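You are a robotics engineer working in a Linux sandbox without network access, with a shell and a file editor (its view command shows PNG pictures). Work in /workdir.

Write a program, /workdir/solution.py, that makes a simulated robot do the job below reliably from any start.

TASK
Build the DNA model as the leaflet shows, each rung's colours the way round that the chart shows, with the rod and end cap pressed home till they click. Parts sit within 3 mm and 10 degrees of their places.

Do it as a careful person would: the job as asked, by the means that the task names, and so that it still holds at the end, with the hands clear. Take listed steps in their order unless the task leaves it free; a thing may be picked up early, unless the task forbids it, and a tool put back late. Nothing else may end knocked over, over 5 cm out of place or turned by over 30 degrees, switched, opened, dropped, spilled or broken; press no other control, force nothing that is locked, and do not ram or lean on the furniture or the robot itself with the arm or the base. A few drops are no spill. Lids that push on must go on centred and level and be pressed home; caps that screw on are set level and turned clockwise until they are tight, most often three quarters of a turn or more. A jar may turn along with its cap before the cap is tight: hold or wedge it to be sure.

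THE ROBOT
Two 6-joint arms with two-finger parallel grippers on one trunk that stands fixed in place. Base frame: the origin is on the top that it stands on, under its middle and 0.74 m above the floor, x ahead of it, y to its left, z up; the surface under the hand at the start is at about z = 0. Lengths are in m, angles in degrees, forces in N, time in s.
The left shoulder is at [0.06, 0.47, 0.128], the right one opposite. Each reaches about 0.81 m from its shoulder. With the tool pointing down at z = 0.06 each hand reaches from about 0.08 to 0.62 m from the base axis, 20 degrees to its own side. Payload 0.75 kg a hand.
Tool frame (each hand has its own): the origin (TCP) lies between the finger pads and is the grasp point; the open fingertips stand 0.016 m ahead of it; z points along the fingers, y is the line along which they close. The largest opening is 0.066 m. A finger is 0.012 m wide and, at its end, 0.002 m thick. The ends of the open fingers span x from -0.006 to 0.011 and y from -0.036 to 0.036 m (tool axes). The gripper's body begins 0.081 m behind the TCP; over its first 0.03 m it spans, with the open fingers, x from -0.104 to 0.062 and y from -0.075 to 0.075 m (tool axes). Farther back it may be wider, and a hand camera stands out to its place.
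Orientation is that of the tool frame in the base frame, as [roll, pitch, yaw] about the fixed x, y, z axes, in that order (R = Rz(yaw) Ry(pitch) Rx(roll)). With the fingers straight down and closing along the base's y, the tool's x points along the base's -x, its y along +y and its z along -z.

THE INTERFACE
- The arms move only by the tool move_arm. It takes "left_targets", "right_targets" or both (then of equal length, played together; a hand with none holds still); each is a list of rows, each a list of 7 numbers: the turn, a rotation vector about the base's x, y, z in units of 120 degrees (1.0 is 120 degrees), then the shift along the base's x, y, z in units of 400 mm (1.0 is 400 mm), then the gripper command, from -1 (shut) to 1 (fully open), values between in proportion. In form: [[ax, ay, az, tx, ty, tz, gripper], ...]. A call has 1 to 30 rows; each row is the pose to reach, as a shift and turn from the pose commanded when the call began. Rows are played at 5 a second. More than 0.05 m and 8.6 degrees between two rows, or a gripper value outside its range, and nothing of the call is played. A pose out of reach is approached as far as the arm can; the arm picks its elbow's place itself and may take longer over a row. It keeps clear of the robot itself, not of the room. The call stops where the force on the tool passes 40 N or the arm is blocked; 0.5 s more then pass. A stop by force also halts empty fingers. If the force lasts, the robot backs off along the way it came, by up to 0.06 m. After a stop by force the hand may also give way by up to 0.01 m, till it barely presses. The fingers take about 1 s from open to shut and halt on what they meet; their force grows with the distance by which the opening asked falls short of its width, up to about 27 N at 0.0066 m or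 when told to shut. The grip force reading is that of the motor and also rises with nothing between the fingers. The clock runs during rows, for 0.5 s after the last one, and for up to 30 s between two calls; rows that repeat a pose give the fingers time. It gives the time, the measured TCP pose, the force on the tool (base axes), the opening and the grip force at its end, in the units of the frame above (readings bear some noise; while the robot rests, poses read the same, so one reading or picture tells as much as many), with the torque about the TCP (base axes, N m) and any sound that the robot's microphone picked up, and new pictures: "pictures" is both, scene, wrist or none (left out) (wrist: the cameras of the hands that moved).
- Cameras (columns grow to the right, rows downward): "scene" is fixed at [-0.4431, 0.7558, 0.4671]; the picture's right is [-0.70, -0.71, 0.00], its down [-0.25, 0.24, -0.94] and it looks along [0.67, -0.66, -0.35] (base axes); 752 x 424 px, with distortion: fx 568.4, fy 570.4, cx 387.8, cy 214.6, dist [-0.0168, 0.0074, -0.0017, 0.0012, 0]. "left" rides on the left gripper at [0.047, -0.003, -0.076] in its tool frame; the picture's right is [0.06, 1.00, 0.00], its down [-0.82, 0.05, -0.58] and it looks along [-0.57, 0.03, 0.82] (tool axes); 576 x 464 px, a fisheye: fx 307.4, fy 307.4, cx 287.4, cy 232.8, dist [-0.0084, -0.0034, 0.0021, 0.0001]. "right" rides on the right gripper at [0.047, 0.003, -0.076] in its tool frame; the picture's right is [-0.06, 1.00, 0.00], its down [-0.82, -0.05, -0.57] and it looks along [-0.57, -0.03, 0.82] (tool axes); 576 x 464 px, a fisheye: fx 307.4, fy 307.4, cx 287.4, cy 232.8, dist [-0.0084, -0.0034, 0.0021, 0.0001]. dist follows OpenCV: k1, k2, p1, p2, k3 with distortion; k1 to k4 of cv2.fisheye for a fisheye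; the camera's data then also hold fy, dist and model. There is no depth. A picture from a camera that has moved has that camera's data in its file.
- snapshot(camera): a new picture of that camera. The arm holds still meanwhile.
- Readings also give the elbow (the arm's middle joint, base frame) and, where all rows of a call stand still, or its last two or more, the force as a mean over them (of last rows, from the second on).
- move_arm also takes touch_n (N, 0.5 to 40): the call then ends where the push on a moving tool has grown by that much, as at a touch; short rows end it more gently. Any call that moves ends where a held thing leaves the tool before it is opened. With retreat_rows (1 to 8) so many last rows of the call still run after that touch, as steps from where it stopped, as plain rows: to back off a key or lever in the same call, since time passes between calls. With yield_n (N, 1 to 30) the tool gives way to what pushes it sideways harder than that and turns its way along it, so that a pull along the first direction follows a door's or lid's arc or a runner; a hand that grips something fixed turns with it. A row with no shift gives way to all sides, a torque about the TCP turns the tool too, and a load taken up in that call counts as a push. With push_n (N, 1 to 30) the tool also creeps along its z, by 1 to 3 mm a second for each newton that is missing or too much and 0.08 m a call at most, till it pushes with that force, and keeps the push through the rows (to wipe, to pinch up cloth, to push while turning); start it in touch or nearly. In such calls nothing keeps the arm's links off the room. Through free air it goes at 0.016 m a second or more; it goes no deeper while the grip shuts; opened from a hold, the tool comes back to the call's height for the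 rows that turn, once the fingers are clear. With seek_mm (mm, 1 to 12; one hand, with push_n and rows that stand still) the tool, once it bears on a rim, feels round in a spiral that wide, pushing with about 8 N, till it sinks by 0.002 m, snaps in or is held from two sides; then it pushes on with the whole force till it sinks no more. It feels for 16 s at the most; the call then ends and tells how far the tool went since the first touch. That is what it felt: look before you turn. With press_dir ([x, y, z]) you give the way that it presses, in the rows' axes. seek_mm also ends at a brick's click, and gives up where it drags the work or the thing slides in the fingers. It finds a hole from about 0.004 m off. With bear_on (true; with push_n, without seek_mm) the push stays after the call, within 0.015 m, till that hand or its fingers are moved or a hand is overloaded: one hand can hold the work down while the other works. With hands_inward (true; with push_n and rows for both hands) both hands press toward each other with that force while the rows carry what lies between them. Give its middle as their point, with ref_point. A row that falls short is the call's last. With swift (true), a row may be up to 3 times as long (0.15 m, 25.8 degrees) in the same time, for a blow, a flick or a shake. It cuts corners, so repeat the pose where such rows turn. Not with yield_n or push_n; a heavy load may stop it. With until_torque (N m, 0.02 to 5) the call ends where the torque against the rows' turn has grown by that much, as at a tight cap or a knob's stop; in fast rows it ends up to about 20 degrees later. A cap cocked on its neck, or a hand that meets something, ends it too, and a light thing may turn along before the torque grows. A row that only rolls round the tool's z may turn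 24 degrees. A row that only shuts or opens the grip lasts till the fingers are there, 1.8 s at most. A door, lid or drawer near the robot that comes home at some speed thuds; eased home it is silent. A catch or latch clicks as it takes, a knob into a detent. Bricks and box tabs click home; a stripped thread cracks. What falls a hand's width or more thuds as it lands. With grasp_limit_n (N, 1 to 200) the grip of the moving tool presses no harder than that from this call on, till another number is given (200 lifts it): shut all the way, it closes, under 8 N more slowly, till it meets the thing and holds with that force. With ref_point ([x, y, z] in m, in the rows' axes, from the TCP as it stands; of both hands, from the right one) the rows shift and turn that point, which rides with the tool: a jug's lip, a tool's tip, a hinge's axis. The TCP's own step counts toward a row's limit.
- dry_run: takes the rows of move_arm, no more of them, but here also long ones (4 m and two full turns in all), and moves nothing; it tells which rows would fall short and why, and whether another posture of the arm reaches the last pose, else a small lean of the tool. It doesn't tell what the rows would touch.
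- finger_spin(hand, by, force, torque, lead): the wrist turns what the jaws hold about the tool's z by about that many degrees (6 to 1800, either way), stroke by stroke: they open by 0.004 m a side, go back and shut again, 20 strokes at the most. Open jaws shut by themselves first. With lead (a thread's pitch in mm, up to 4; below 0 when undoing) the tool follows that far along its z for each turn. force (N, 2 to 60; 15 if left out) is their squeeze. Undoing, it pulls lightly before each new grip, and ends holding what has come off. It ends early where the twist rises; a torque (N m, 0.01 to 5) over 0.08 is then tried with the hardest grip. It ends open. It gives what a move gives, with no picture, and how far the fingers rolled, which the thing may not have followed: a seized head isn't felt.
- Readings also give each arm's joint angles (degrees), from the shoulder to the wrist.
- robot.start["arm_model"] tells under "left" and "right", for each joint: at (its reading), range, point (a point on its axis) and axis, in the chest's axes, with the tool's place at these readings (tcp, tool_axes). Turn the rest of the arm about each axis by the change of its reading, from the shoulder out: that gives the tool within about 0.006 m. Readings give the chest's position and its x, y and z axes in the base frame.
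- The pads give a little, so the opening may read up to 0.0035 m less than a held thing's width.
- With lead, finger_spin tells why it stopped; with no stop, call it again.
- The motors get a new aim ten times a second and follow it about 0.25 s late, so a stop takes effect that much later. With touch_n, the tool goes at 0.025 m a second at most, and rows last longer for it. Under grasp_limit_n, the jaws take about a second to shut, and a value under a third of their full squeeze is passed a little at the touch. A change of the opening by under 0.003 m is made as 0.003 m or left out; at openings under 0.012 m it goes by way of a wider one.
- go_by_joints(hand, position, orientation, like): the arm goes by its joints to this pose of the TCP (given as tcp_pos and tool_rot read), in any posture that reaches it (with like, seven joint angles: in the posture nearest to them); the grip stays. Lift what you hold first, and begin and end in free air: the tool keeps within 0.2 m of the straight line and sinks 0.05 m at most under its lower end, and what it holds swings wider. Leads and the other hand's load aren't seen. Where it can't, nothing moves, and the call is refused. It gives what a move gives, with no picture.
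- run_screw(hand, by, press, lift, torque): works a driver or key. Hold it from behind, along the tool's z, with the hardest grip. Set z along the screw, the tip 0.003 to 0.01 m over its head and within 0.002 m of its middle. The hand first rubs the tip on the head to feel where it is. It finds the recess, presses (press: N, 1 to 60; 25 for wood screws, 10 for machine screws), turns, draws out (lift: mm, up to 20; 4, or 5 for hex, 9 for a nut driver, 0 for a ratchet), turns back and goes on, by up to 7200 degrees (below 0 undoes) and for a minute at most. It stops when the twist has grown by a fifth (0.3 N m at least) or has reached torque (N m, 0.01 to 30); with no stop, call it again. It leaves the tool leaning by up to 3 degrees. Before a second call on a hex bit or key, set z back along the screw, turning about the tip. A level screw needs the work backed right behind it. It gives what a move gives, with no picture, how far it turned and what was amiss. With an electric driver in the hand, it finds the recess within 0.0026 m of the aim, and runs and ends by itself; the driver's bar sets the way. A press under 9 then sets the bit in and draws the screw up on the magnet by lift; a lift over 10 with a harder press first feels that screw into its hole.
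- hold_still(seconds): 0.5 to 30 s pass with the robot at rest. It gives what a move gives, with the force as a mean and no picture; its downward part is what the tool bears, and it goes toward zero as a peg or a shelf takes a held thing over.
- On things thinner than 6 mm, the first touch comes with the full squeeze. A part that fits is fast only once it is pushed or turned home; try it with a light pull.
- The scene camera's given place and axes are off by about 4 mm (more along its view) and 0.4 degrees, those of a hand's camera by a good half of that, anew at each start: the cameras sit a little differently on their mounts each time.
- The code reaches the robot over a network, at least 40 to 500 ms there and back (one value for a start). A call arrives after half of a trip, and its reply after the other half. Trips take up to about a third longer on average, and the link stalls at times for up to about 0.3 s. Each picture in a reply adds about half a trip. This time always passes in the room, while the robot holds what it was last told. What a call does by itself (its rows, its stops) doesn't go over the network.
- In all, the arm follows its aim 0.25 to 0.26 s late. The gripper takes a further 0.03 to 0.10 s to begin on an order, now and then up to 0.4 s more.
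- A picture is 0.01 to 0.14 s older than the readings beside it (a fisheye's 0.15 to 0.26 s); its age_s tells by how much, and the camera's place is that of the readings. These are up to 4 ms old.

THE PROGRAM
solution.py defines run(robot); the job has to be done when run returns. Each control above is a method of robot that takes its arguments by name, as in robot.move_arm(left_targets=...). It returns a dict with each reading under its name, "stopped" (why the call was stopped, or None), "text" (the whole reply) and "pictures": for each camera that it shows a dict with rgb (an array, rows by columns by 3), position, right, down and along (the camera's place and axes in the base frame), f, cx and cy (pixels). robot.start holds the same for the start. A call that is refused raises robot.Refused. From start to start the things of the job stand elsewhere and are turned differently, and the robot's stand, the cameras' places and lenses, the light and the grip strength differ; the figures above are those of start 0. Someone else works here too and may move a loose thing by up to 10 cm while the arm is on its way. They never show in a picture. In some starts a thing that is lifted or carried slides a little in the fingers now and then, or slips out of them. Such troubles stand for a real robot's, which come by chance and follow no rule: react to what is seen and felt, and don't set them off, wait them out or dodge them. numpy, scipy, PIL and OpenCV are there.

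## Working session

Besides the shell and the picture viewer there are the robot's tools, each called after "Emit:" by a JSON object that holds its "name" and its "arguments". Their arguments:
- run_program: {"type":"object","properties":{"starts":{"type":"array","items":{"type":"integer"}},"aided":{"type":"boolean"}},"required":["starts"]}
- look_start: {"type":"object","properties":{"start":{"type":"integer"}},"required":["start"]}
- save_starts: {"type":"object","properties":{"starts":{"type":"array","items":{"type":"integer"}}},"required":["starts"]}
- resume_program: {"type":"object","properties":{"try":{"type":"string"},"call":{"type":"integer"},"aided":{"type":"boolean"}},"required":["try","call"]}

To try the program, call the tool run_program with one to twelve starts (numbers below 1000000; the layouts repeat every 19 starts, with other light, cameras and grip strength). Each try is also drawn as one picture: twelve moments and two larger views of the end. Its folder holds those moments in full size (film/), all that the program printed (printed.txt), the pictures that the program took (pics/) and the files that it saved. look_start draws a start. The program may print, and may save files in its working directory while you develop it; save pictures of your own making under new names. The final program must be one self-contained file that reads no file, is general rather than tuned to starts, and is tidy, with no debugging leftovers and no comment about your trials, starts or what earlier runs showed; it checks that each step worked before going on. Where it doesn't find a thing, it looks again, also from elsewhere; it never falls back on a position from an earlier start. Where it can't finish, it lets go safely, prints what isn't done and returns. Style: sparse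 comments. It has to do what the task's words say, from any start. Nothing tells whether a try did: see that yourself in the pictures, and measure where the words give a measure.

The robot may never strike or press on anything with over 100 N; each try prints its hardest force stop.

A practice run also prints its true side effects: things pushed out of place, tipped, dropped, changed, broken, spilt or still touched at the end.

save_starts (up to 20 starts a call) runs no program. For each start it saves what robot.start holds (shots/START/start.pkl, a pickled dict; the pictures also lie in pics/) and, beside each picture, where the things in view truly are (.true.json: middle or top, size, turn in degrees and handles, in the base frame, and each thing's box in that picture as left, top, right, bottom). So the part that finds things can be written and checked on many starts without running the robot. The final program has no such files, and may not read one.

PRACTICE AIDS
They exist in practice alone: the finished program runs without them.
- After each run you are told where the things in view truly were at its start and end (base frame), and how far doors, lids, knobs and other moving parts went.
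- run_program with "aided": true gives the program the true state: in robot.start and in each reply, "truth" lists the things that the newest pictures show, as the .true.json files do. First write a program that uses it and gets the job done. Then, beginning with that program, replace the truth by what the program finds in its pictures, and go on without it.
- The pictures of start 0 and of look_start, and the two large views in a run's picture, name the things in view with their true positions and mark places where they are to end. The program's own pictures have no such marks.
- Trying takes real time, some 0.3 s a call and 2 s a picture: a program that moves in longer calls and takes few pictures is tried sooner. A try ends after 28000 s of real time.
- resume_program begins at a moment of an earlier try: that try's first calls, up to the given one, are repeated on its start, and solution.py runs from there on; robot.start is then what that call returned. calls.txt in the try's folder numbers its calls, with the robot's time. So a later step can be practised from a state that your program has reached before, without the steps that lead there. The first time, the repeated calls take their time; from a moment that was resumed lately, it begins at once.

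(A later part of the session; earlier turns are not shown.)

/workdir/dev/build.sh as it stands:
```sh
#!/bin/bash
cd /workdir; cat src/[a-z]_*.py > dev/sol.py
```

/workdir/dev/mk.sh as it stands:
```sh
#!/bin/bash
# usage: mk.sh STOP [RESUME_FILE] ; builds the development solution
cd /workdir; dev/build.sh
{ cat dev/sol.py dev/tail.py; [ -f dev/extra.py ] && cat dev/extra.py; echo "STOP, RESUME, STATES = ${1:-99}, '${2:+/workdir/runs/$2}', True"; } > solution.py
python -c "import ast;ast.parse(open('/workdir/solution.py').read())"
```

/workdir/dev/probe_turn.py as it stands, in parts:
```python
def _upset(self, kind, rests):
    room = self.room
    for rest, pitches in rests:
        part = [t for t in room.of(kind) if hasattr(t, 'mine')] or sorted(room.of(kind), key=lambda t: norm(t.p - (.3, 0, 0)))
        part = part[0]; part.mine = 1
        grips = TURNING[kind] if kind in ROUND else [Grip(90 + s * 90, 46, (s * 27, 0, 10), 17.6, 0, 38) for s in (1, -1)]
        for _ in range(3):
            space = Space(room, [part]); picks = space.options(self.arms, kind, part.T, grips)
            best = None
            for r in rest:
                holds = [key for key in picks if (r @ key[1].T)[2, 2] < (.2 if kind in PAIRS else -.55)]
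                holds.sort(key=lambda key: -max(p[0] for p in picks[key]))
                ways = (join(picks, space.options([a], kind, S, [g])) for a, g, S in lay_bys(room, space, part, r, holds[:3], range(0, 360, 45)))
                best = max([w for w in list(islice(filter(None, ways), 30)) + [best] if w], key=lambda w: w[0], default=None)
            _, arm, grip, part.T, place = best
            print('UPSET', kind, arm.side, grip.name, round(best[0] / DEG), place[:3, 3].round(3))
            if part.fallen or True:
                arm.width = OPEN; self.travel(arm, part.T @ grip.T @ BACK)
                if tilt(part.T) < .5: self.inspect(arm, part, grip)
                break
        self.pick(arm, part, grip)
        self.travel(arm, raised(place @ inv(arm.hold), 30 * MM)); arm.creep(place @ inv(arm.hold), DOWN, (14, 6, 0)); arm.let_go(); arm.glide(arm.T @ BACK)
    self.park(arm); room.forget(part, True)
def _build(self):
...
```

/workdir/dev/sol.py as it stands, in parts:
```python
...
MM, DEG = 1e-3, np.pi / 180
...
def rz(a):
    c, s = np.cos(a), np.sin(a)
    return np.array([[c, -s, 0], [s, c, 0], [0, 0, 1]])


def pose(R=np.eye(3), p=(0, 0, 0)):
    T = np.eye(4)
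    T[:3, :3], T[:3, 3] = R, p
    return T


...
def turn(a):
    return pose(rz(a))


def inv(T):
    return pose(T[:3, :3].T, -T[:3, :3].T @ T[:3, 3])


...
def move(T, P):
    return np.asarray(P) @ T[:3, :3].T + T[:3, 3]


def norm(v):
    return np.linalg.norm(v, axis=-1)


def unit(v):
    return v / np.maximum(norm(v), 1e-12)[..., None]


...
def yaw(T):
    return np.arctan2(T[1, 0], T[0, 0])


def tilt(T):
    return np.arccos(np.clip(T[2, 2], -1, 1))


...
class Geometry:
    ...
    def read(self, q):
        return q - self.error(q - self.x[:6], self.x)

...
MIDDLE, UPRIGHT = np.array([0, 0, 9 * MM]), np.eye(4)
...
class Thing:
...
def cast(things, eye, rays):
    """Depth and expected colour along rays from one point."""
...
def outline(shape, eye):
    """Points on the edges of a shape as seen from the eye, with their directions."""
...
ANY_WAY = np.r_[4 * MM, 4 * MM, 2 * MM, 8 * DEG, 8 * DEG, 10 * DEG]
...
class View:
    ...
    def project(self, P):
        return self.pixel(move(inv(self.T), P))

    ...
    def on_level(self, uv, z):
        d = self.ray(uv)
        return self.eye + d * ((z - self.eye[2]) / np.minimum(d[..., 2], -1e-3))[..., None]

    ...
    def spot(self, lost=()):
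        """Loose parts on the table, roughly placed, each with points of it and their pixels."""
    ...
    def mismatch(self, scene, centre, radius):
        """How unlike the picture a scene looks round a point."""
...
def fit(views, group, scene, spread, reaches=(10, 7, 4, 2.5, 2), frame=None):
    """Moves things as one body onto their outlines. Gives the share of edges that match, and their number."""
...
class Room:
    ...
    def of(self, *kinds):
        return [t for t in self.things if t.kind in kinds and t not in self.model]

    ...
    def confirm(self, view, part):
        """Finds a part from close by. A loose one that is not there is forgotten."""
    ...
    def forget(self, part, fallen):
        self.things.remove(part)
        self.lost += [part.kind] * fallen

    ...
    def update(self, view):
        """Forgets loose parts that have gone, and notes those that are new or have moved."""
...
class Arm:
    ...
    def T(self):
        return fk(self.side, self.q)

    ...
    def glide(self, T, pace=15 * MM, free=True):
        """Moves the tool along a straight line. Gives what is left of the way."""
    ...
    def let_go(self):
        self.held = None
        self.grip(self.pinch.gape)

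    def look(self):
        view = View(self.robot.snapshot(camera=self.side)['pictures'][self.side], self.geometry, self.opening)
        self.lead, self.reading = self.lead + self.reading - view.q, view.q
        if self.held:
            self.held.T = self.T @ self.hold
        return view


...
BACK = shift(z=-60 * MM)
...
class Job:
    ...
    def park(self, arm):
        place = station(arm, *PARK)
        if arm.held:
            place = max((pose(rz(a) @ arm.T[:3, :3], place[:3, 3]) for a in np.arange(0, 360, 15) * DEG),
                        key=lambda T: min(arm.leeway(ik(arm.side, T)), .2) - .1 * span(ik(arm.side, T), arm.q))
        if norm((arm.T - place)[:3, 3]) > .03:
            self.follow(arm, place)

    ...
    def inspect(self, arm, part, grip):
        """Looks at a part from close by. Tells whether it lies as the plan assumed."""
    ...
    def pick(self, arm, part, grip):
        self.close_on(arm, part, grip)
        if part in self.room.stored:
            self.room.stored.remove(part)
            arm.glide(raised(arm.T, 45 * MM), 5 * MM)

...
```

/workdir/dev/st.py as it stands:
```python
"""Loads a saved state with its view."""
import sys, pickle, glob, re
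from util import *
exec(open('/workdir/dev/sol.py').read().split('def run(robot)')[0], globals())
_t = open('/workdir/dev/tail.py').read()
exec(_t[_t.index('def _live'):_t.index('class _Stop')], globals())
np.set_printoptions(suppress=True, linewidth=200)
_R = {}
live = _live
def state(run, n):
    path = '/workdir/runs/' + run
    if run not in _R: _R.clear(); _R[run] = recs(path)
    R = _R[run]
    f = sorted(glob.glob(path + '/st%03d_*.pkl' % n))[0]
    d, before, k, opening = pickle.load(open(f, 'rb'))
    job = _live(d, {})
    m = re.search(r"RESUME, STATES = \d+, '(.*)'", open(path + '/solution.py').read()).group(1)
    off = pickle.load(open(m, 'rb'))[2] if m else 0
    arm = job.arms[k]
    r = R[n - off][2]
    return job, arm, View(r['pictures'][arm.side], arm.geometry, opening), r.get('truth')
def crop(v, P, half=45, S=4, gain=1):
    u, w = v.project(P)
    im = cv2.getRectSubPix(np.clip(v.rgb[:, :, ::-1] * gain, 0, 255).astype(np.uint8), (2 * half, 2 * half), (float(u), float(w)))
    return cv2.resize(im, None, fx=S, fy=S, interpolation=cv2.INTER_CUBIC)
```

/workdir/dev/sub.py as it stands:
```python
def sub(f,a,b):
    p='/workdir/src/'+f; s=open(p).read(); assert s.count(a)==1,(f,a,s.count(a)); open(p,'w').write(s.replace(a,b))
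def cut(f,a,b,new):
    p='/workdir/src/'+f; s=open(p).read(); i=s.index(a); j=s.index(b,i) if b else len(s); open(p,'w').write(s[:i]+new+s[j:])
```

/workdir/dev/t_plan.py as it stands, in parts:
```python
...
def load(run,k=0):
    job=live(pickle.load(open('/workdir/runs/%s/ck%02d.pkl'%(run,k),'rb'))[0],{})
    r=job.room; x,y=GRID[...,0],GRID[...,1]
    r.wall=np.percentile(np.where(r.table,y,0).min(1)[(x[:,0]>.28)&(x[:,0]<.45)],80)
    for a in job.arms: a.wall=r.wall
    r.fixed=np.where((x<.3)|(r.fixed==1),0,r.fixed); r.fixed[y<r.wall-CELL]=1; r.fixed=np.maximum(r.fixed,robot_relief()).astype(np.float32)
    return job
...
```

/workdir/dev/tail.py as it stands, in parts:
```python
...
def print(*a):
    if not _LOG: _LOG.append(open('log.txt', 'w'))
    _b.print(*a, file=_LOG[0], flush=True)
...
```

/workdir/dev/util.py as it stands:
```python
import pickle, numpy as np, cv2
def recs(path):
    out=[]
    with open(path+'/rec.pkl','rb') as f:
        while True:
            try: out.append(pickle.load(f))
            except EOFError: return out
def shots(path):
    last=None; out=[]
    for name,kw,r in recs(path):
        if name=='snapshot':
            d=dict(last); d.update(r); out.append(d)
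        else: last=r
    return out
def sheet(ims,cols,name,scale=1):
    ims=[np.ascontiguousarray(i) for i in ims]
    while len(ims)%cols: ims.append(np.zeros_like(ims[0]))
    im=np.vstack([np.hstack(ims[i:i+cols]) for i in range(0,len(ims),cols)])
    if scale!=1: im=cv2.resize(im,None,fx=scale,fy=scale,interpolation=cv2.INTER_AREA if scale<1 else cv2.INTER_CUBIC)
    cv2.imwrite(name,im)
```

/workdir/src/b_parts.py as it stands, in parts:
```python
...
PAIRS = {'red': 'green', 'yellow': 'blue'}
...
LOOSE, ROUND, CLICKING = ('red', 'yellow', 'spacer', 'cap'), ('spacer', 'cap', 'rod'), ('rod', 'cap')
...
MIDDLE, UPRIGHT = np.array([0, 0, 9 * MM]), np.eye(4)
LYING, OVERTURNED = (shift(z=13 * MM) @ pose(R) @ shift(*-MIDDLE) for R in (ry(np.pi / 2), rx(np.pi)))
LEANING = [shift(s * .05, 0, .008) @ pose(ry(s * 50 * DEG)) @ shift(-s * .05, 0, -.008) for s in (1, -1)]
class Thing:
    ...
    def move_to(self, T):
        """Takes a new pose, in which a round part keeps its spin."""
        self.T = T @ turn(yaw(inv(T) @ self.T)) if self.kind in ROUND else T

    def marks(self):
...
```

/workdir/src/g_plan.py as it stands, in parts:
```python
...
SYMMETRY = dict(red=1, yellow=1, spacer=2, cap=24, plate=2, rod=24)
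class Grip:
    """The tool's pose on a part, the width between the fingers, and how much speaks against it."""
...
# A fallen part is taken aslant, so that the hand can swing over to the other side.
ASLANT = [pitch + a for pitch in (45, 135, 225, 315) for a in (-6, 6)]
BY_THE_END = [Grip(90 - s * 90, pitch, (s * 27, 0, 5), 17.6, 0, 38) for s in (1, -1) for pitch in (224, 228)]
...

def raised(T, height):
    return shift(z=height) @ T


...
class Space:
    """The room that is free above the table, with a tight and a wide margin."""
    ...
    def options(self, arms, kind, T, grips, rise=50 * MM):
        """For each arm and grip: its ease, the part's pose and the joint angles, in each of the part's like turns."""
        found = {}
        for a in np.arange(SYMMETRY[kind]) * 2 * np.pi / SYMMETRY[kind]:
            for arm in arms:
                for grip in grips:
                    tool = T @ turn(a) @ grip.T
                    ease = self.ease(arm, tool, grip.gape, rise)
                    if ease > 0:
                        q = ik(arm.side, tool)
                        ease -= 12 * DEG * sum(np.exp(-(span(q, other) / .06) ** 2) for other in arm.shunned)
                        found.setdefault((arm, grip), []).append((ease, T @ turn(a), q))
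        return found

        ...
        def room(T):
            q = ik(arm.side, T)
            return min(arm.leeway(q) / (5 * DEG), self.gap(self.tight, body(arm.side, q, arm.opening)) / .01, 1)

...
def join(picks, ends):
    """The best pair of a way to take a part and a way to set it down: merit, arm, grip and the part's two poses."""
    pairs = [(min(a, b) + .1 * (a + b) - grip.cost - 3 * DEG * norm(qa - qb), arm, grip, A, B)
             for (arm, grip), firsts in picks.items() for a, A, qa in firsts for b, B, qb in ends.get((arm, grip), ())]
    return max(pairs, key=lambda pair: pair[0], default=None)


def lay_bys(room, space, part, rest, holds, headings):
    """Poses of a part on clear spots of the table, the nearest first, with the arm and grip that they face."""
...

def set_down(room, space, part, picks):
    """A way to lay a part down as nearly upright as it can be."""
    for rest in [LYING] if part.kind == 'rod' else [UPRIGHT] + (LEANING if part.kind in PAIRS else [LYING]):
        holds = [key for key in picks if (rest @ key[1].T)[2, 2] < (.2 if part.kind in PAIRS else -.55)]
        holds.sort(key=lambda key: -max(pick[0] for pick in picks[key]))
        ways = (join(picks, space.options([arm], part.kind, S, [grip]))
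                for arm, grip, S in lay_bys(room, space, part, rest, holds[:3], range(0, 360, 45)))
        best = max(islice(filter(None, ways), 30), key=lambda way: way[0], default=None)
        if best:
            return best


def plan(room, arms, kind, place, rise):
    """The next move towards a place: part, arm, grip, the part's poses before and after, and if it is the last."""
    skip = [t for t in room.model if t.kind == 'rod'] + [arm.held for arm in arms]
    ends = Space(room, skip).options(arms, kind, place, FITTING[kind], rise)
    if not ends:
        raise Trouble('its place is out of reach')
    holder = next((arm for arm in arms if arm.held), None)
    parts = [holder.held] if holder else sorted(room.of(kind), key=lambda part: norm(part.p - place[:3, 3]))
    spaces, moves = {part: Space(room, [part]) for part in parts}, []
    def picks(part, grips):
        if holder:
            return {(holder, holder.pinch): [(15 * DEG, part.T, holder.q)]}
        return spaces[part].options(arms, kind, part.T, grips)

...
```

```bash
kill -- -$(cat /tmp/bash_jobs.1000/7cd35ca55134/pid); cd /workdir/dev; cat > q.py <<'E'
from sub import *
cut('g_plan.py','ASLANT = [','def raised','''ASLANT = [(51, 13), (141, 13), (231, 8), (321, 8)]
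BY_THE_END = [Grip(90 - s * 90, pitch, (s * 27, 0, 5), 17.6, 0, 38) for s in (1, -1) for pitch in (224, 228)]
TURNING = {kind: [Grip(0, pitch, (0, 0, z), width, 0) for pitch, z in ASLANT] for kind, width in (('cap', 24), ('spacer', 28))}
TURNING.update(red=BY_THE_END, yellow=BY_THE_END)


''')
sub('g_plan.py','''        found = {}
        for a in np.arange(SYMMETRY[kind]) * 2 * np.pi / SYMMETRY[kind]:
''','''        found, turns = {}, 24 if kind in ROUND and tilt(T) > 50 * DEG else SYMMETRY[kind]
        for a in np.arange(turns) * 2 * np.pi / turns:
''')
cut('g_plan.py','def set_down','def plan','''def set_down(room, space, part, picks):
    """A way to lay a part down as nearly upright as it can be, and else so that it can be stood up next."""
    kind = part.kind
    for rest in [LYING] if kind == 'rod' else [UPRIGHT] + (LEANING if kind in PAIRS else [LYING]):
        holds = [key for key in picks if (rest @ key[1].T)[2, 2] < (.2 if kind in PAIRS else -.55)]
        holds.sort(key=lambda key: -max(pick[0] for pick in picks[key]))
        ways = (join(picks, space.options([arm], kind, S, [grip]))
                for arm, grip, S in islice(lay_bys(room, space, part, rest, holds[:3], range(0, 360, 45)), 500)
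                if rest is not LYING or kind not in LOOSE or space.options([arm], kind, S, TURNING[kind][:2]))
        best = max(islice(filter(None, ways), 30), key=lambda way: way[0], default=None)
        if best:
            return best


''')
sub('b_parts.py','''        """Takes a new pose, in which a round part keeps its spin."""
        self.T = T @ turn(yaw(inv(T) @ self.T)) if self.kind in ROUND else T
''','''        """Takes a new pose, in which a round part keeps its spin to the nearest 15 degrees."""
        spin = round(yaw(inv(T) @ self.T) / (15 * DEG)) * 15 * DEG
        self.T = T @ turn(spin) if self.kind in ROUND else T
''')
E
python q.py; ./build.sh; cat > t_turn.py <<'E'
from t_plan import *
import builtins
P=builtins.print
for run in sys.argv[1:]:
  job=load(run); room=job.room
  for kind in ('cap','spacer'):
    part=room.of(kind)[0]; T0=part.T
    for name,rest in [('lying%d'%a,turn(a*DEG)@LYING) for a in (0,90,180,270)]+[('over',OVERTURNED)]:
        part.T=T0@rest; out=[]; t=time.time()
        for k in range(4):
            space=Space(room,[part]); picks=space.options(job.arms,kind,part.T,TURNING[kind])
            w=set_down(room,space,part,picks)
            if not w: out.append(('none',len(picks))); break
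            out.append((round(w[0]/DEG),w[1].side[0],w[2].name[1],round(tilt(w[4])/DEG)))
            part.T=w[4]
            if tilt(part.T)<.5: break
        P(run,kind,T0[:2,3].round(2),name,out,'%.1fs'%(time.time()-t),flush=True)
    part.T=T0
E
timeout 500 python t_turn.py 026_start20 026_start25 026_start21
```

```text
026_start20 cap [0.49 0.33] lying0 [('none', 1)] 0.0s
026_start20 cap [0.49 0.33] lying90 [(10, 'l', 141, 0)] 0.4s
026_start20 cap [0.49 0.33] lying180 [(5, 'l', 51, 0)] 0.4s
026_start20 cap [0.49 0.33] lying270 [(11, 'l', 141, 0)] 0.4s
026_start20 cap [0.49 0.33] over [(11, 'l', 321, 90), (11, 'l', 141, 0)] 3.6s
026_start20 spacer [0.41 0.5 ] lying0 [(-2, 'l', 141, 0)] 0.1s
026_start20 spacer [0.41 0.5 ] lying90 [(17, 'l', 321, 90), (10, 'l', 51, 0)] 4.3s
026_start20 spacer [0.41 0.5 ] lying180 [(4, 'l', 321, 90), (2, 'l', 141, 0)] 5.1s
026_start20 spacer [0.41 0.5 ] lying270 [(10, 'l', 51, 0)] 0.1s
026_start20 spacer [0.41 0.5 ] over [(11, 'l', 321, 90), (1, 'l', 51, 0)] 4.6s
026_start25 cap [0.12 0.26] lying0 [(17, 'l', 321, 90), (2, 'l', 51, 0)] 3.1s
026_start25 cap [0.12 0.26] lying90 [(17, 'l', 321, 90), (-6, 'l', 51, 0)] 3.0s
026_start25 cap [0.12 0.26] lying180 [(9, 'l', 51, 0)] 0.4s
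026_start25 cap [0.12 0.26] lying270 [(9, 'l', 141, 0)] 0.4s
026_start25 cap [0.12 0.26] over [(10, 'l', 321, 90), (2, 'l', 141, 0)] 3.0s
026_start25 spacer [0.4  0.41] lying0 [('none', 1)] 0.0s
026_start25 spacer [0.4  0.41] lying90 [('none', 0)] 0.1s
026_start25 spacer [0.4  0.41] lying180 [(-8, 'l', 51, 0)] 0.1s
026_start25 spacer [0.4  0.41] lying270 [('none', 0)] 0.1s
026_start25 spacer [0.4  0.41] over [(11, 'l', 321, 90), (9, 'l', 51, 0)] 3.9s
026_start21 cap [0.23 0.27] lying0 [(0, 'l', 51, 0)] 0.5s
026_start21 cap [0.23 0.27] lying90 [(-4, 'l', 141, 0)] 0.4s
026_start21 cap [0.23 0.27] lying180 [(7, 'l', 141, 0)] 0.5s
026_start21 cap [0.23 0.27] lying270 [(6, 'l', 321, 90), (1, 'l', 51, 0)] 4.0s
026_start21 cap [0.23 0.27] over [(10, 'l', 321, 90), (10, 'l', 51, 0)] 4.0s
026_start21 spacer [0.41 0.39] lying0 [('none', 1)] 0.1s
026_start21 spacer [0.41 0.39] lying90 [('none', 0)] 0.1s
026_start21 spacer [0.41 0.39] lying180 [(-5, 'l', 51, 0)] 0.1s
026_start21 spacer [0.41 0.39] lying270 [('none', 0)] 0.1s
026_start21 spacer [0.41 0.39] over [(9, 'l', 321, 90), (2, 'l', 51, 0)] 4.1s
```

```bash
cd /workdir/dev; cat > q.py <<'E'
from sub import *
cut('g_plan.py','ASLANT = [','def raised','''ASLANT = [(0, 51, 13), (180, 141, 13), (0, 0, 9), (180, 180, 9), (180, 231, 8), (0, 321, 8)]
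BY_THE_END = [Grip(90 - s * 90, pitch, (s * 27, 0, 5), 17.6, 0, 38) for s in (1, -1) for pitch in (224, 228)]
TURNING = {kind: [Grip(heading, pitch, (0, 0, z), width, 0) for heading, pitch, z in ASLANT]
           for kind, width in (('cap', 24), ('spacer', 28))} | dict.fromkeys(PAIRS, BY_THE_END)


''')
E
python q.py; ./build.sh; timeout 550 python t_turn.py 026_start20 026_start25 026_start21 026_start24
```

```text
026_start20 cap [0.49 0.33] lying0 [(15, 'l', 180, 90), (-5, 'l', 141, 0)] 2.1s
026_start20 cap [0.49 0.33] lying90 [(10, 'l', 141, 0)] 0.4s
026_start20 cap [0.49 0.33] lying180 [(5, 'l', 51, 0)] 0.4s
026_start20 cap [0.49 0.33] lying270 [(11, 'l', 141, 0)] 0.4s
026_start20 cap [0.49 0.33] over [(12, 'l', 231, 90), (11, 'l', 141, 0)] 3.3s
026_start20 spacer [0.41 0.5 ] lying0 [(-2, 'l', 141, 0)] 0.1s
026_start20 spacer [0.41 0.5 ] lying90 [(16, 'l', 321, 90), (10, 'l', 141, 0)] 2.6s
026_start20 spacer [0.41 0.5 ] lying180 [(8, 'l', 0, 90), (10, 'l', 141, 0)] 2.9s
026_start20 spacer [0.41 0.5 ] lying270 [(10, 'l', 51, 0)] 0.1s
026_start20 spacer [0.41 0.5 ] over [(11, 'l', 321, 90), (1, 'l', 51, 0)] 4.1s
026_start25 cap [0.12 0.26] lying0 [(17, 'l', 180, 90), (2, 'l', 51, 0)] 1.8s
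026_start25 cap [0.12 0.26] lying90 [(16, 'l', 0, 90), (-6, 'l', 51, 0)] 2.3s
026_start25 cap [0.12 0.26] lying180 [(9, 'l', 51, 0)] 0.4s
026_start25 cap [0.12 0.26] lying270 [(9, 'l', 141, 0)] 0.4s
026_start25 cap [0.12 0.26] over [(10, 'l', 231, 90), (10, 'l', 141, 0)] 3.5s
026_start25 spacer [0.4  0.41] lying0 [(16, 'l', 180, 90), (10, 'l', 141, 0)] 1.6s
026_start25 spacer [0.4  0.41] lying90 [(16, 'l', 0, 90), (1, 'l', 141, 0)] 1.6s
026_start25 spacer [0.4  0.41] lying180 [(-8, 'l', 51, 0)] 0.1s
026_start25 spacer [0.4  0.41] lying270 [(17, 'l', 180, 90), (2, 'l', 51, 0)] 1.6s
026_start25 spacer [0.4  0.41] over [(11, 'l', 321, 90), (9, 'l', 51, 0)] 3.7s
026_start21 cap [0.23 0.27] lying0 [(0, 'l', 51, 0)] 0.5s
026_start21 cap [0.23 0.27] lying90 [(-4, 'l', 141, 0)] 0.5s
026_start21 cap [0.23 0.27] lying180 [(7, 'l', 141, 0)] 0.4s
026_start21 cap [0.23 0.27] lying270 [(16, 'l', 180, 90), (1, 'l', 141, 0)] 2.1s
026_start21 cap [0.23 0.27] over [(10, 'l', 321, 90), (10, 'l', 51, 0)] 3.9s
026_start21 spacer [0.41 0.39] lying0 [(17, 'l', 180, 90), (1, 'l', 141, 0)] 2.4s
026_start21 spacer [0.41 0.39] lying90 [(16, 'l', 0, 90), (9, 'l', 51, 0)] 1.8s
026_start21 spacer [0.41 0.39] lying180 [(-5, 'l', 51, 0)] 0.1s
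026_start21 spacer [0.41 0.39] lying270 [(17, 'l', 0, 90), (1, 'l', 141, 0)] 1.8s
026_start21 spacer [0.41 0.39] over [(11, 'l', 231, 90), (10, 'l', 141, 0)] 4.0s
026_start24 cap [0.24 0.47] lying0 [(6, 'l', 141, 0)] 0.3s
026_start24 cap [0.24 0.47] lying90 [(4, 'l', 51, 0)] 0.3s
026_start24 cap [0.24 0.47] lying180 [(15, 'l', 321, 90), (1, 'l', 51, 0)] 3.5s
026_start24 cap [0.24 0.47] lying270 [(-2, 'l', 51, 0)] 0.4s
026_start24 cap [0.24 0.47] over [(10, 'l', 231, 90), (1, 'l', 51, 0)] 5.0s
026_start24 spacer [0.25 0.35] lying0 [(1, 'l', 141, 0)] 0.1s
026_start24 spacer [0.25 0.35] lying90 [(16, 'l', 0, 90), (9, 'l', 51, 0)] 1.7s
026_start24 spacer [0.25 0.35] lying180 [(17, 'l', 0, 90), (-2, 'l', 141, 0)] 2.0s
026_start24 spacer [0.25 0.35] lying270 [(17, 'l', 180, 90), (-4, 'l', 51, 0)] 2.1s
026_start24 spacer [0.25 0.35] over [(10, 'l', 231, 90), (1, 'l', 141, 0)] 3.8s
```

```bash
cd /workdir/dev; python - <<'E'
s=open('probe_turn.py').read()
s=s.replace("    room = self.room\n    for rest, pitches","    room = self.room; SYMMETRY['spacer'] = 24\n    for rest, pitches")
s=s.replace("self.park(arm); room.forget(part, True)","self.park(arm); room.forget(part, True); SYMMETRY['spacer'] = 2")
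s=s.replace("for a, g, S in lay_bys(room, space, part, r, holds[:3], range(0, 360, 45)))","for a, g, S in islice(lay_bys(room, space, part, r, holds[:3], range(0, 360, 45)), 500) if r is not LYING or space.options([a], kind, S, TURNING[kind][4:]))")
s=s.replace("if tilt(part.T) < .5: self.inspect(arm, part, grip)","if tilt(part.T) < .5: view = arm.look(); room.confirm(view, part)")
s=s.replace("arm.let_go(); arm.glide(arm.T @ BACK)\n","arm.let_go(); arm.glide(arm.T @ BACK)\n")
open('probe_turn.py','w').write(s)
E
cp probe_turn.py extra.py; ./mk.sh 99; rm extra.py
```

```text
(no output)
```

Emit:
{"name": "run_program", "arguments": {"starts": [1,6], "aided": true}}

```text
start 1: the program ran to its end; ended at 342 s after 185 calls; force stops 0; side effects: none; picture: runs/029_start1/film.png
truly, at the start (base frame, m): model foot middle [0.267, -0.002, 0.017], turned -83.0 degrees; black spacer middle [0.403, 0.501, 0.01], turned -86.0 degrees; red and green rung middle [0.24, -0.223, 0.012], turned -169.0 degrees; red and green rung middle [0.138, 0.358, 0.012], turned 5.0 degrees; yellow and blue rung middle [0.281, 0.235, 0.012], turned -6.0 degrees; yellow and blue rung middle [0.424, 0.078, 0.012], turned -80.0 degrees; yellow and blue rung middle [0.383, -0.313, 0.012], turned 1.0 degrees; red and green rung middle [0.273, 0.13, 0.012], turned -4.0 degrees; yellow and blue rung middle [0.385, -0.06, 0.012], turned 89.0 degrees; red and green rung middle [0.297, 0.343, 0.012], turned 21.0 degrees; red and green rung middle [0.423, 0.234, 0.012], turned -18.0 degrees; yellow and blue rung middle [0.276, -0.141, 0.012], turned 171.0 degrees; yellow and blue rung middle [0.433, -0.191, 0.012], turned -10.0 degrees; red and green rung middle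 [0.177, -0.377, 0.012], turned 81.0 degrees; name plate middle [0.378, -0.4, 0.043], turned -1.0 degrees; centre rod middle [0.451, -0.401, 0.13], turned -91.0 degrees
truly, at the end (base frame, m): model foot middle [0.267, -0.002, 0.017], turned -83.0 degrees; black spacer middle [0.424, 0.386, 0.01], turned 130.0 degrees; red and green rung middle [0.24, -0.223, 0.012], turned -169.0 degrees; red and green rung middle [0.138, 0.358, 0.012], turned 5.0 degrees; yellow and blue rung middle [0.281, 0.235, 0.012], turned -6.0 degrees; yellow and blue rung middle [0.424, 0.078, 0.012], turned -80.0 degrees; yellow and blue rung middle [0.383, -0.313, 0.012], turned 1.0 degrees; red and green rung middle [0.273, 0.13, 0.012], turned -4.0 degrees; yellow and blue rung middle [0.385, -0.06, 0.012], turned 89.0 degrees; red and green rung middle [0.258, 0.295, 0.012], turned 21.0 degrees; red and green rung middle [0.423, 0.234, 0.012], turned -18.0 degrees; yellow and blue rung middle [0.276, -0.141, 0.012], turned 171.0 degrees; yellow and blue rung middle [0.433, -0.191, 0.012], turned -10.0 degrees; red and green rung middle [0.177, -0.377, 0.012], turned 81.0 degrees; name plate middle [0.378, -0.4, 0.043], turned -1.0 degrees; centre rod middle [0.451, -0.401, 0.13], turned -91.0 degrees
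FAILED TypeError('cannot unpack non-iterable NoneType object') ['_build']
0 steps;

start 6: the program ran to its end; ended at 119 s after 59 calls; force stops 0; side effects: none; picture: runs/029_start6/film.png
truly, at the start (base frame, m): model foot middle [0.244, -0.025, 0.017], turned -81.0 degrees; black spacer middle [0.406, 0.411, 0.01], turned -71.0 degrees; red and green rung middle [0.269, -0.253, 0.012], turned -178.0 degrees; red and green rung middle [0.222, 0.24, 0.012], turned 30.0 degrees; yellow and blue rung middle [0.138, 0.347, 0.012], turned 170.0 degrees; yellow and blue rung middle [0.42, -0.033, 0.012], turned -144.0 degrees; yellow and blue rung middle [0.265, -0.546, 0.012], turned 178.0 degrees; red and green rung middle [0.219, 0.138, 0.012], turned 7.0 degrees; yellow and blue rung middle [0.402, -0.146, 0.012], turned 158.0 degrees; red and green rung middle [0.422, 0.091, 0.012], turned 169.0 degrees; red and green rung middle [0.381, 0.254, 0.012], turned -114.0 degrees; yellow and blue rung middle [0.237, -0.163, 0.012], turned 167.0 degrees; yellow and blue rung middle [0.435, -0.276, 0.012], turned -32.0 degrees; red and green rung middle [0.171, -0.352, 0.012], turned 132.0 degrees; name plate middle [0.355, -0.381, 0.043], turned 1.0 degrees; centre rod middle [0.428, -0.38, 0.13], turned -89.0 degrees
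truly, at the end (base frame, m): model foot middle [0.244, -0.025, 0.017], turned -81.0 degrees; black spacer middle [0.406, 0.411, 0.01], turned -71.0 degrees; red and green rung middle [0.269, -0.253, 0.012], turned -178.0 degrees; red and green rung middle [0.222, 0.24, 0.012], turned 30.0 degrees; yellow and blue rung middle [0.138, 0.347, 0.012], turned 170.0 degrees; yellow and blue rung middle [0.42, -0.033, 0.012], turned -144.0 degrees; yellow and blue rung middle [0.265, -0.546, 0.012], turned 178.0 degrees; red and green rung middle [0.219, 0.138, 0.012], turned 7.0 degrees; yellow and blue rung middle [0.402, -0.146, 0.012], turned 158.0 degrees; red and green rung middle [0.422, 0.091, 0.012], turned 169.0 degrees; red and green rung middle [0.381, 0.254, 0.012], turned -114.0 degrees; yellow and blue rung middle [0.237, -0.163, 0.012], turned 167.0 degrees; yellow and blue rung middle [0.435, -0.276, 0.012], turned -32.0 degrees; red and green rung middle [0.171, -0.352, 0.012], turned 132.0 degrees; name plate middle [0.355, -0.381, 0.043], turned 1.0 degrees; centre rod middle [0.428, -0.38, 0.13], turned -89.0 degrees
FAILED Trouble('stopped in row 6 (left hand): the held thing left the tool; the commanded pose is now the measured one') ['_build', '_upset', 'travel', 'follow', 'swing', 'play', 'command']
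0 steps;
```

```bash
cd /workdir/runs; grep -v glide 029_start1/log.txt | cut -c1-220 | head -80; echo ------; grep -v glide 029_start6/log.txt | cut -c1-260 | head -40; tail -8 029_start6/log.txt | cut -c1-200
```

```text
wall -0.6000000000000001
locate foot 1.06
  ways [(0.6483516483516484, 472), (0.9915492957746479, 704)]
locate holder 0.92
  ways [(0.6616822429906543, 354), (0.7976782752902156, 481)]
calibration 109 0.2285925806474633
UPSET cap left (0, 51, (0, 0, 13)) 12 [0.432 0.28  0.013]
   52 fit cap share 0.80 51 [ 0.3 -1.5 -0.2 -0.  -0.  -0. ]
   MARKS cap [np.float64(1.0)]
   opening 0.0231 [-1.1 -1.3  1.6  0.4  0.   0.2]
UPSET spacer left (180, 141, (0, 0, 13)) 10 [0.441 0.409 0.013]
   68 fit spacer share 0.94 78 [ 2.  -0.8 -0.2 -0.   0.  -0. ]
   MARKS spacer [np.float64(1.0)]
   opening 0.026 [-0.4  0.2  0.6 -0.1 -0.   0. ]
UPSET spacer left (0, 321, (0, 0, 8)) 2 [0.436 0.384 0.022]
   opening 0.026 [ 0.8 -0.   0.1 -0.  -0.  -0. ]
locate foot 1.05
  ways [(0.8971428571428571, 471), (0.9845916795069337, 639)]
locate holder 0.94
  ways [(0.6238738738738738, 277), (0.7505285412262156, 355)]
   settle spacer [(np.float64(0.149), 0.95, 2), (np.float64(0.149), 0.95, 176), (np.float64(0.169), 0.59, 108), (np.float64(0.161), 0.89, 108), (np.float64(0.158), 0.8, 68), (np.float64(0.165), 0.62, 70), (np.float64(0.1
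   new spacer [0.434 0.382 0.022] 0.95 61 180
   settle cap [(np.float64(0.262), 0.52, 9), (np.float64(0.261), 0.58, 162), (np.float64(0.258), 0.85, 72), (np.float64(0.258), 0.59, 103), (np.float64(0.258), 0.79, 97), (np.float64(0.263), 0.79, 83), (np.float64(0.259)
   new cap [0.444 0.284 0.014] 0.8 63 90
   new red [ 0.266  0.294 -0.   ] 0.78 112 0
   settle spacer [(np.float64(0.16), 0.92, 1), (np.float64(0.163), 0.92, 178), (np.float64(0.18), 0.66, 108), (np.float64(0.186), 0.69, 103), (np.float64(0.186), 0.69, 106), (np.float64(0.187), 0.62, 105), (np.float64(0.
   moved spacer [0.435 0.383 0.   ] 0.92 73 1
   settle cap [(np.float64(0.285), 0.55, 6), (np.float64(0.289), 0.42, 174), (np.float64(0.286), 0.42, 84), (np.float64(0.298), 0.38, 92), (np.float64(0.285), 0.72, 87), (np.float64(0.286), 0.55, 88), (np.float64(0.284),
   moved cap [0.444 0.283 0.013] 0.69 65 90
  SEARCH [('cap', 0.44, 0.28), ('red', 0.15, 0.36), ('red', 0.18, -0.38), ('red', 0.24, -0.22), ('red', 0.27, 0.29), ('red', 0.28, 0.13), ('red', 0.43, 0.23), ('spacer', 0.43, 0.38), ('yellow', 0.28, -0.14), ('yellow', 0
TRUTH [('black spacer', [0.424, 0.386, 0.01], 180)]
CK 127
TURN cap left (0, 0, (0, 0, 9)) 90 90 [0.439 0.279 0.013]
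   settle cap [(np.float64(0.258), 0.14, 11), (np.float64(0.258), 0.11, 167), (np.float64(0.251), 0.28, 86), (np.float64(0.252), 0.21, 102), (np.float64(0.248), 0.22, 90), (np.float64(0.25), 0.18, 84), (np.float64(0.252)
   settle cap [(np.float64(0.258), 0.15, 12), (np.float64(0.263), 0.09, 172), (np.float64(0.253), 0.17, 86), (np.float64(0.258), 0.2, 101), (np.float64(0.253), 0.31, 79), (np.float64(0.253), 0.29, 79), (np.float64(0.255)
   130 fit cap share 0.00 0 [0. 0. 0. 0. 0. 0.]
   MARKS cap [np.float64(1.0)]
TROUBLE it is not where it was
locate foot 1.06
  ways [(0.9115523465703971, 505), (0.9803370786516854, 698)]
locate holder 0.91
  ways [(0.7691373025516404, 633), (0.8375286041189931, 732)]
   settle cap [(np.float64(0.241), 0.46, 4), (np.float64(0.242), 0.34, 174), (np.float64(0.239), 0.81, 74), (np.float64(0.238), 0.56, 96), (np.float64(0.238), 0.78, 94), (np.float64(0.238), 0.8, 92), (np.float64(0.239), 
   new cap [0.429 0.28  0.012] 0.78 65 90
   settle cap [(np.float64(0.268), 0.75, 5), (np.float64(0.271), 0.47, 174), (np.float64(0.268), 0.63, 85), (np.float64(0.269), 0.85, 84), (np.float64(0.268), 0.9, 85), (np.float64(0.268), 0.89, 85), (np.float64(0.268), 
   moved cap [0.443 0.283 0.014] 0.66 56 90
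  SEARCH [('cap', 0.44, 0.28), ('red', 0.15, 0.36), ('red', 0.18, -0.38), ('red', 0.24, -0.22), ('red', 0.27, 0.29), ('red', 0.28, 0.13), ('red', 0.43, 0.23), ('spacer', 0.43, 0.38), ('yellow', 0.28, -0.14), ('yellow', 0
TURN cap left (0, 0, (0, 0, 9)) 90 90 [0.439 0.279 0.013]
   settle cap [(np.float64(0.271), 0.15, 7), (np.float64(0.271), 0.07, 173), (np.float64(0.266), 0.16, 88), (np.float64(0.27), 0.14, 97), (np.float64(0.257), 0.15, 92), (np.float64(0.26), 0.15, 79), (np.float64(0.262), 0
   settle cap [(np.float64(0.265), 0.14, 10), (np.float64(0.273), 0.08, 173), (np.float64(0.264), 0.15, 82), (np.float64(0.277), 0.06, 88), (np.float64(0.261), 0.14, 79), (np.float64(0.258), 0.2, 77), (np.float64(0.269),
   156 fit cap share 0.00 0 [0. 0. 0. 0. 0. 0.]
   MARKS cap [np.float64(1.0)]
TROUBLE it is not where it was
locate foot 1.06
  ways [(0.8033898305084746, 474), (0.9773095623987034, 603)]
locate holder 0.97
  ways [(0.6593264248704663, 509), (0.8012578616352202, 637)]
   settle cap [(np.float64(0.255), 0.45, 5), (np.float64(0.255), 0.45, 170), (np.float64(0.253), 0.86, 79), (np.float64(0.253), 0.74, 97), (np.float64(0.253), 0.75, 97), (np.float64(0.253), 0.72, 97), (np.float64(0.253),
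   new cap [0.43  0.279 0.012] 0.72 58 90
  SEARCH [('cap', 0.43, 0.28), ('red', 0.15, 0.36), ('red', 0.18, -0.38), ('red', 0.24, -0.22), ('red', 0.27, 0.29), ('red', 0.28, 0.13), ('red', 0.43, 0.23), ('spacer', 0.43, 0.38), ('yellow', 0.28, -0.14), ('yellow', 0
TURN cap left (0, 51, (0, 0, 13)) 90 0 [0.436 0.288 0.   ]
   settle cap [(np.float64(0.277), 0.57, 21), (np.float64(0.281), 0.3, 177), (np.float64(0.279), 0.38, 87), (np.float64(0.28), 0.33, 92), (np.float64(0.278), 0.73, 88), (np.float64(0.277), 0.82, 89), (np.float64(0.278), 
   180 fit cap share 0.00 0 [0. 0. 0. 0. 0. 0.]
   MARKS cap [np.float64(1.0)]
TRUTH False [0.431 0.277 0.006] []
FINAL []
TURN spacer left (180, 141, (0, 0, 13)) 1 0 [0.436 0.384 0.   ]
   settle spacer [(np.float64(0.139), 0.74, 1), (np.float64(0.14), 0.71, 179), (np.float64(0.157), 0.38, 108), (np.float64(0.142), 0.4, 95), (np.float64(0.138), 0.43, 100), (np.float64(0.147), 0.45, 81), (np.float64(0.14
   185 fit spacer share 0.00 0 [0. 0. 0. 0. 0. 0.]
   MARKS spacer [np.float64(1.0)]
TRUTH False [0.434 0.381 0.011] [('black spacer', [0.424, 0.386, 0.01], 180)]
Traceback (most recent call last):
  File "solution.py", line 1813, in run
    job.build()
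    ~~~~~~~~~^^
  File "solution.py", line 1857, in _build
    _, arm, grip, part.T, place = set_down(room, space, part, space.options(self.arms, kind, part.T, TURNING[kind]))
    ^^^^^^^^^^^^^^^^^^^^^^^^^^^
TypeError: cannot unpack non-iterable NoneType object

------
wall -0.644
locate foot 1.06
  ways [(0.624441132637854, 419), (0.8850889192886456, 647)]
locate holder 0.88
  ways [(0.8363363363363363, 557), (0.7511244377811095, 501)]
calibration 110 0.23933801798243562
   moved red [ 0.381  0.255 -0.   ] 0.87 143 0
UPSET cap left (0, 51, (0, 0, 13)) 10 [0.075 0.255 0.013]
   52 fit cap share 0.94 59 [-0.1 -0.1 -0.2 -0.  -0.  -0. ]
   MARKS cap [np.float64(1.0)]
   opening 0.023 [ 0.2 -0.4  2.2  0.1  0.1 -0.2]
   REPLY 59 {'stopped in row 6 (left hand)': 'the held thing left the tool; the commanded pose is now the measured one'}
time: 118.6
left_tcp_pos: [0.1145, 0.2838, 0.0745]
left_tool_rot: [-154.1, -25.1, 28.1]
left_wrist_force: [-0.9, -1.5, 1.1]
left_moment: [0.06, -0.04, 0.0]
left_grip_width: 0.0
left_gripper_force: 23.1
left_joint angles: [84.6, 1.5, 0.0, 127.6, -10.6, 85.0, -57.3]
left_elbow: [0.066, 0.4029, 0.426]
right_tcp_pos: [0.2993, -0.4221, 0.3207]
right_tool_rot: [179.6, 0.3, 179.6]
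right_wrist_force: [0.5, 0.8, -0.3]
right_moment: [-0.03, -0.03, -0.03]
right_grip_width: 0.0659
right_gripper_force: 0.1
right_joint angles: [11.1, -19.4, 0.0, 92.0, 0.3, 107.1, 11.5]
right_elbow: [0.017, -0.4779, 0.431]
left joints allow a turn about the tool's z of: [110.0, -230.0]
chest position: [0.0002, -0.0001, 0.128]
chest axes: [[1.0, 0.0, 0.0], [0.0, 1.0, 0.0], [0.0, 0.0, 1.0]]
stopped in row 6 (left hand): the held thing left the tool; the commanded pose is now the measured one
Traceback (most recent call last):
  File "solution.py", line 1813, in run
    job.build()
    ~~~~~~~~~^^
  File "solution.py", line 1847, in _build
    self._upset('cap', two[:1 + k]); self._upset('spacer', two[:2 - k])
    ~~~~~~~~~~~^^^^^^^^^^^^^^^^^^^^
  File "solution.py", line 1055, in play
    self.command(aims, rest)
    ~~~~~~~~~~~~^^^^^^^^^^^^
  File "solution.py", line 1047, in command
    raise Trouble(reply['stopped'] or 'a pose is out of reach')
<run_path>.Trouble: stopped in row 6 (left hand): the held thing left the tool; the commanded pose is now the measured one

END foot [0.244, -0.025] -81 | 
```

```bash
cd /workdir/dev; cat > q.py <<'E'
from st import *
ims=[]
for n in (130,156,180,185):
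    job,arm,v,tr=state('029_start1',n)
    P=np.array([.432,.28,.012]) if n<185 else np.array([.434,.382,.012])
    ims.append(crop(v,P,70,3,1.0 if n<185 else 1.8))
cv2.imwrite('/tmp/a.jpg',np.hstack(ims))
E
python q.py
```

```text
(no output)
```

View /tmp/a.jpg

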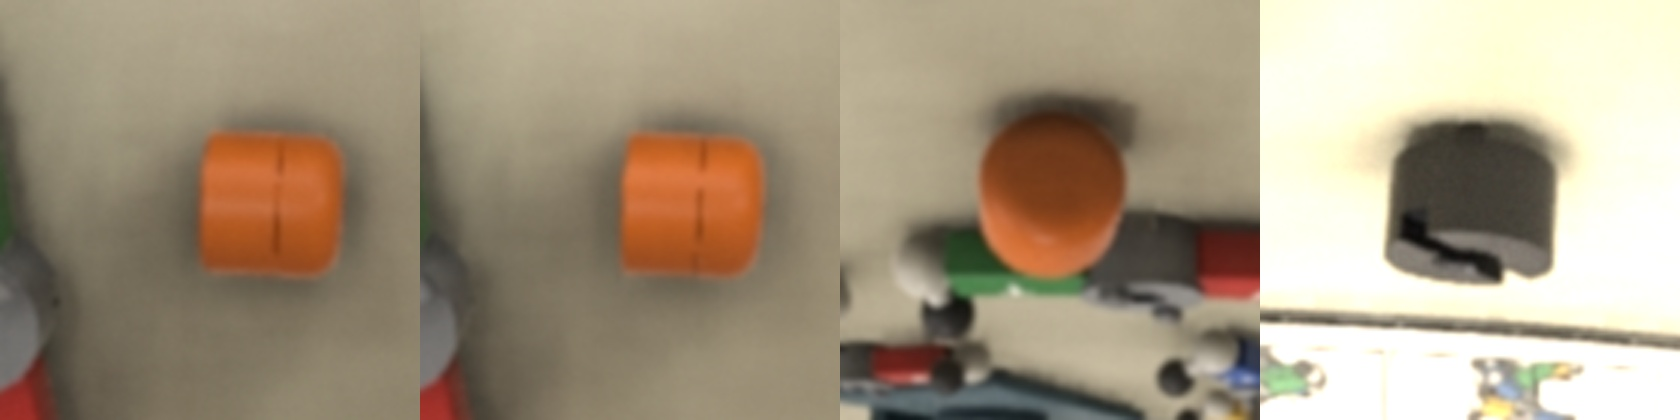

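```bash
cd /workdir/dev; cat > q.py <<'E'
from st import *
import builtins
def draw(v,t,P,half=70,S=3,gain=1):
    im=crop(v,P,half,S,gain); c=v.project(P)
    W=move(t.T,outline(t.shape,move(inv(t.T),v.eye))[0])
    ok=cast([t],v.eye,unit(W-v.eye))[0]>norm(W-v.eye)-.0012
    for u in v.project(W[ok]): cv2.circle(im,tuple(np.round((u-c+half)*S).astype(int).tolist()),1,(255,0,255),-1)
    return im
job,arm,v,tr=state('029_start1',130)
found=[f[0] for f in v.spot(['cap']) if f[0].kind=='cap']; builtins.print([f.p for f in found], v.eye)
part=found[0]; P=part.middle; others=[t for t in job.room.things if t.kind!='cap']
ims=[]; uv=v.project(part.middle)
for a in range(0,360,30):
    rest=turn(a*DEG)@LYING
    middle=v.on_level(uv,move(rest,MIDDLE)[2])
    trial=Thing('cap',pose(rz(0),middle*(1,1,0))@rest)
    reaches=np.geomspace(v.focal[0]*7*MM/norm(middle-v.eye)+1,2,5)
    q=fit([v],[trial],others,ANY_WAY,reaches,pose(trial.T[:3,:3],middle))
    builtins.print(a,q,round(v.mismatch(others+[trial],P,.025),3),trial.T[:3,2].round(2),trial.middle.round(4))
    ims.append(draw(v,trial,P,50,2))
cv2.imwrite('/tmp/a.jpg',np.vstack([np.hstack(ims[:6]),np.hstack(ims[6:])]))
E
python q.py
```

```text
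[array([0.43529241, 0.28943308, 0.        ])] [0.40054004 0.31444097 0.16147645]
0 (0.2807017543859649, 16) 0.251 [ 0.94 -0.34  0.07] [0.4335 0.2904 0.0076]
30 (0.20689655172413793, 12) 0.252 [ 0.64  0.74 -0.2 ] [0.4335 0.2876 0.0116]
60 (0.22388059701492538, 15) 0.248 [ 0.46  0.89 -0.  ] [0.4351 0.2875 0.0083]
90 (0.18461538461538463, 12) 0.25 [0.37 0.93 0.1 ] [0.4351 0.2891 0.0101]
120 (0.25, 21) 0.252 [-0.88  0.44 -0.2 ] [0.436  0.2872 0.0099]
150 (0.24705882352941178, 21) 0.249 [-0.89  0.41 -0.19] [0.4362 0.2881 0.0102]
180 (0.25, 21) 0.25 [-0.9   0.39 -0.19] [0.4361 0.288  0.0103]
210 (0.18461538461538463, 12) 0.255 [-0.7  -0.69  0.19] [0.4364 0.2893 0.0127]
240 (0.2222222222222222, 14) 0.25 [-0.49 -0.87 -0.  ] [0.4354 0.2919 0.0127]
270 (0.13846153846153847, 9) 0.254 [-0.32 -0.95  0.  ] [0.4349 0.2909 0.0139]
300 (0.07017543859649122, 4) 0.259 [ 0.68 -0.73  0.01] [0.4337 0.2921 0.0107]
330 (0.2765957446808511, 26) 0.25 [ 0.89 -0.41  0.19] [0.4327 0.2906 0.0114]
```

View /tmp/a.jpg

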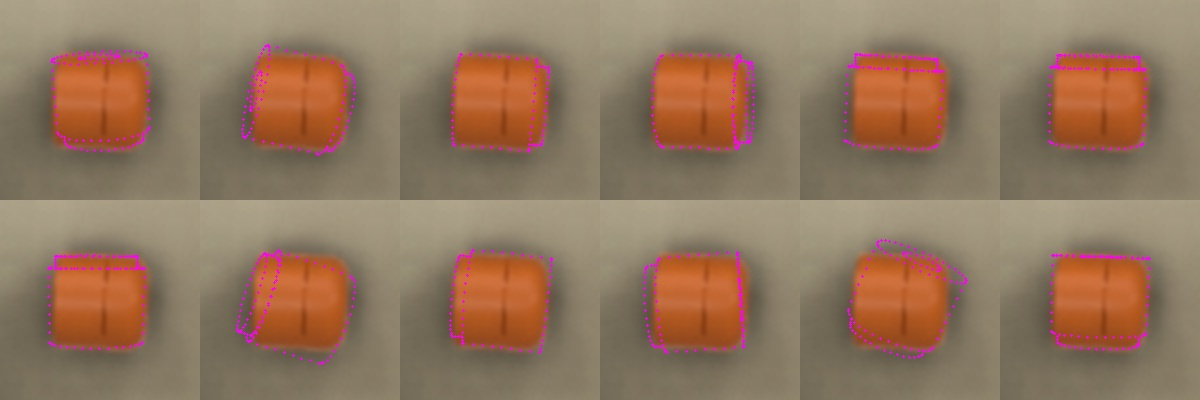

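```bash
cd /workdir/runs; grep -l "left the tool" */log.txt; for f in $(grep -l "left the tool" */log.txt); do echo == $f; grep -n -B6 "REPLY.*left the tool" $f | cut -c1-170 | tail -8; done 2>/dev/null | head -120
```

```text
022_start0/log.txt
027_start35/log.txt
027_start37/log.txt
029_start6/log.txt
== 022_start0/log.txt
805-   REPLY 448 {'hardest press of base, trunk or arm so far': '32 N', 'stops so far': 1}
806-   glide left 3 [ 1.3 -0.   0.4] 0.25 [-2.9 -0.6  2. ] [-0.27  0.55 -0.33 -0.13 -0.1  -0.2 ]
807-   REPLY 449 {'hardest press of base, trunk or arm so far': '32 N', 'stops so far': 1}
808-   opening 0.0268 [-0.2  1.1  0.8 -0.3 -0.1  0.1]
809-   REPLY 450 {'hardest press of base, trunk or arm so far': '32 N', 'stops so far': 1}
810-   glide left 20 [-0.3  0.3  0.1] 0.59 [-0.3 -0.1 -3.7] [-0.13 -0.54 -0.16  0.01 -0.1  -0.19]
811:   REPLY 451 {'hardest press of base, trunk or arm so far': '32 N', 'stops so far': 1, 'stopped in row 5 (left hand)': 'the held thing left the tool; the commanded po
== 027_start35/log.txt
583-   513 fit cap share 0.33 12 [ 0.2 -0.1 -0.   0.   0.  -0. ]
584-   glide left 42 [ 0.5 -0.2  0.3] 1.04 [-0.8 -1.1  2.3] [ 0.24  0.46  0.24  0.13  0.02 -0.2 ]
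585-   glide left 7 [ 0.3 -0.5  0.5] 0.39 [-0.4 -0.2  2.3] [ 0.27  0.42  0.29  0.11 -0.1  -0.2 ]
586-   glide left 5 [-0.3 -0.1  0.5] 0.33 [ 0.2 -0.4  2.1] [ 0.25  0.41  0.33  0.13 -0.1  -0.2 ]
587-   glide left 3 [-0.2 -0.  -0.6] 0.42 [ 0.7 -0.3  2.1] [ 0.27  0.48  0.33 -0.03 -0.1   0.12]
588-   opening 0.023 [ 0.5  0.7 -0.2 -0.2  0.4 -0.5]
589:   REPLY 519 {'heard': 'thud', 'stopped in row 9 (left hand)': 'the held thing left the tool; the commanded pose is now the measured one'}
== 027_start37/log.txt
388-   350 fit red share 0.68 117 [-0.1 -0.7  0.2  0.  -0.  -0.3]
389-   glide left 43 [ 1.4 -1.2  2.4] 0.89 [-2.4  2.7  1. ] [-0.27  0.46 -0.33 -0.13 -0.1   0.2 ]
390-   glide left 7 [-0.2  0.2  0.7] 0.23 [-1.8  2.8  2.2] [-0.24  0.5  -0.33  0.13 -0.03 -0.2 ]
391-   glide left 4 [-0.  -0.  -0.9] 0.14 [-2.6  2.5  2.5] [-0.26  0.56 -0.33 -0.13  0.03  0.2 ]
392-   glide left 5 [-0.3  0.1  0.3] 0.17 [-1.   3.1  2.2] [-0.24  0.55 -0.32 -0.06 -0.02  0.15]
393-   opening 0.0267 [ 0.1  0.2  0.6 -0.1 -0.1  0.5]
394:   REPLY 356 {'stopped in row 8 (left hand)': 'the held thing left the tool; the commanded pose is now the measured one'}
== 029_start6/log.txt
13-   glide left 42 [-0.5  1.1 -0.4] 0.07 [-0.2 -0.6  2.4] [ 0.24  0.52  0.33  0.1  -0.1  -0.2 ]
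14-   glide left 8 [-0.4 -0.8  0.2] 0.32 [-1.4 -1.1  2.7] [ 0.27  0.56  0.25  0.08 -0.06 -0.2 ]
15-   glide left 4 [-0.8 -0.7  0.5] 0.09 [-1.1 -1.1  1.6] [ 0.23  0.56  0.26  0.08 -0.05 -0.17]
16-   glide left 3 [-0.1 -0.9  0.8] 0.13 [-0.3 -0.3  1.6] [ 0.27  0.54  0.23  0.08 -0.02 -0.12]
17-   opening 0.023 [ 0.2 -0.4  2.2  0.1  0.1 -0.2]
18-   glide left 80 [-0.2 -0.5  3. ] 0.4 [-0.2  0.2 -2.2] [-0.14 -0.52 -0.33 -0.08  0.1   0.11]
19:   REPLY 59 {'stopped in row 6 (left hand)': 'the held thing left the tool; the commanded pose is now the measured one'}
```

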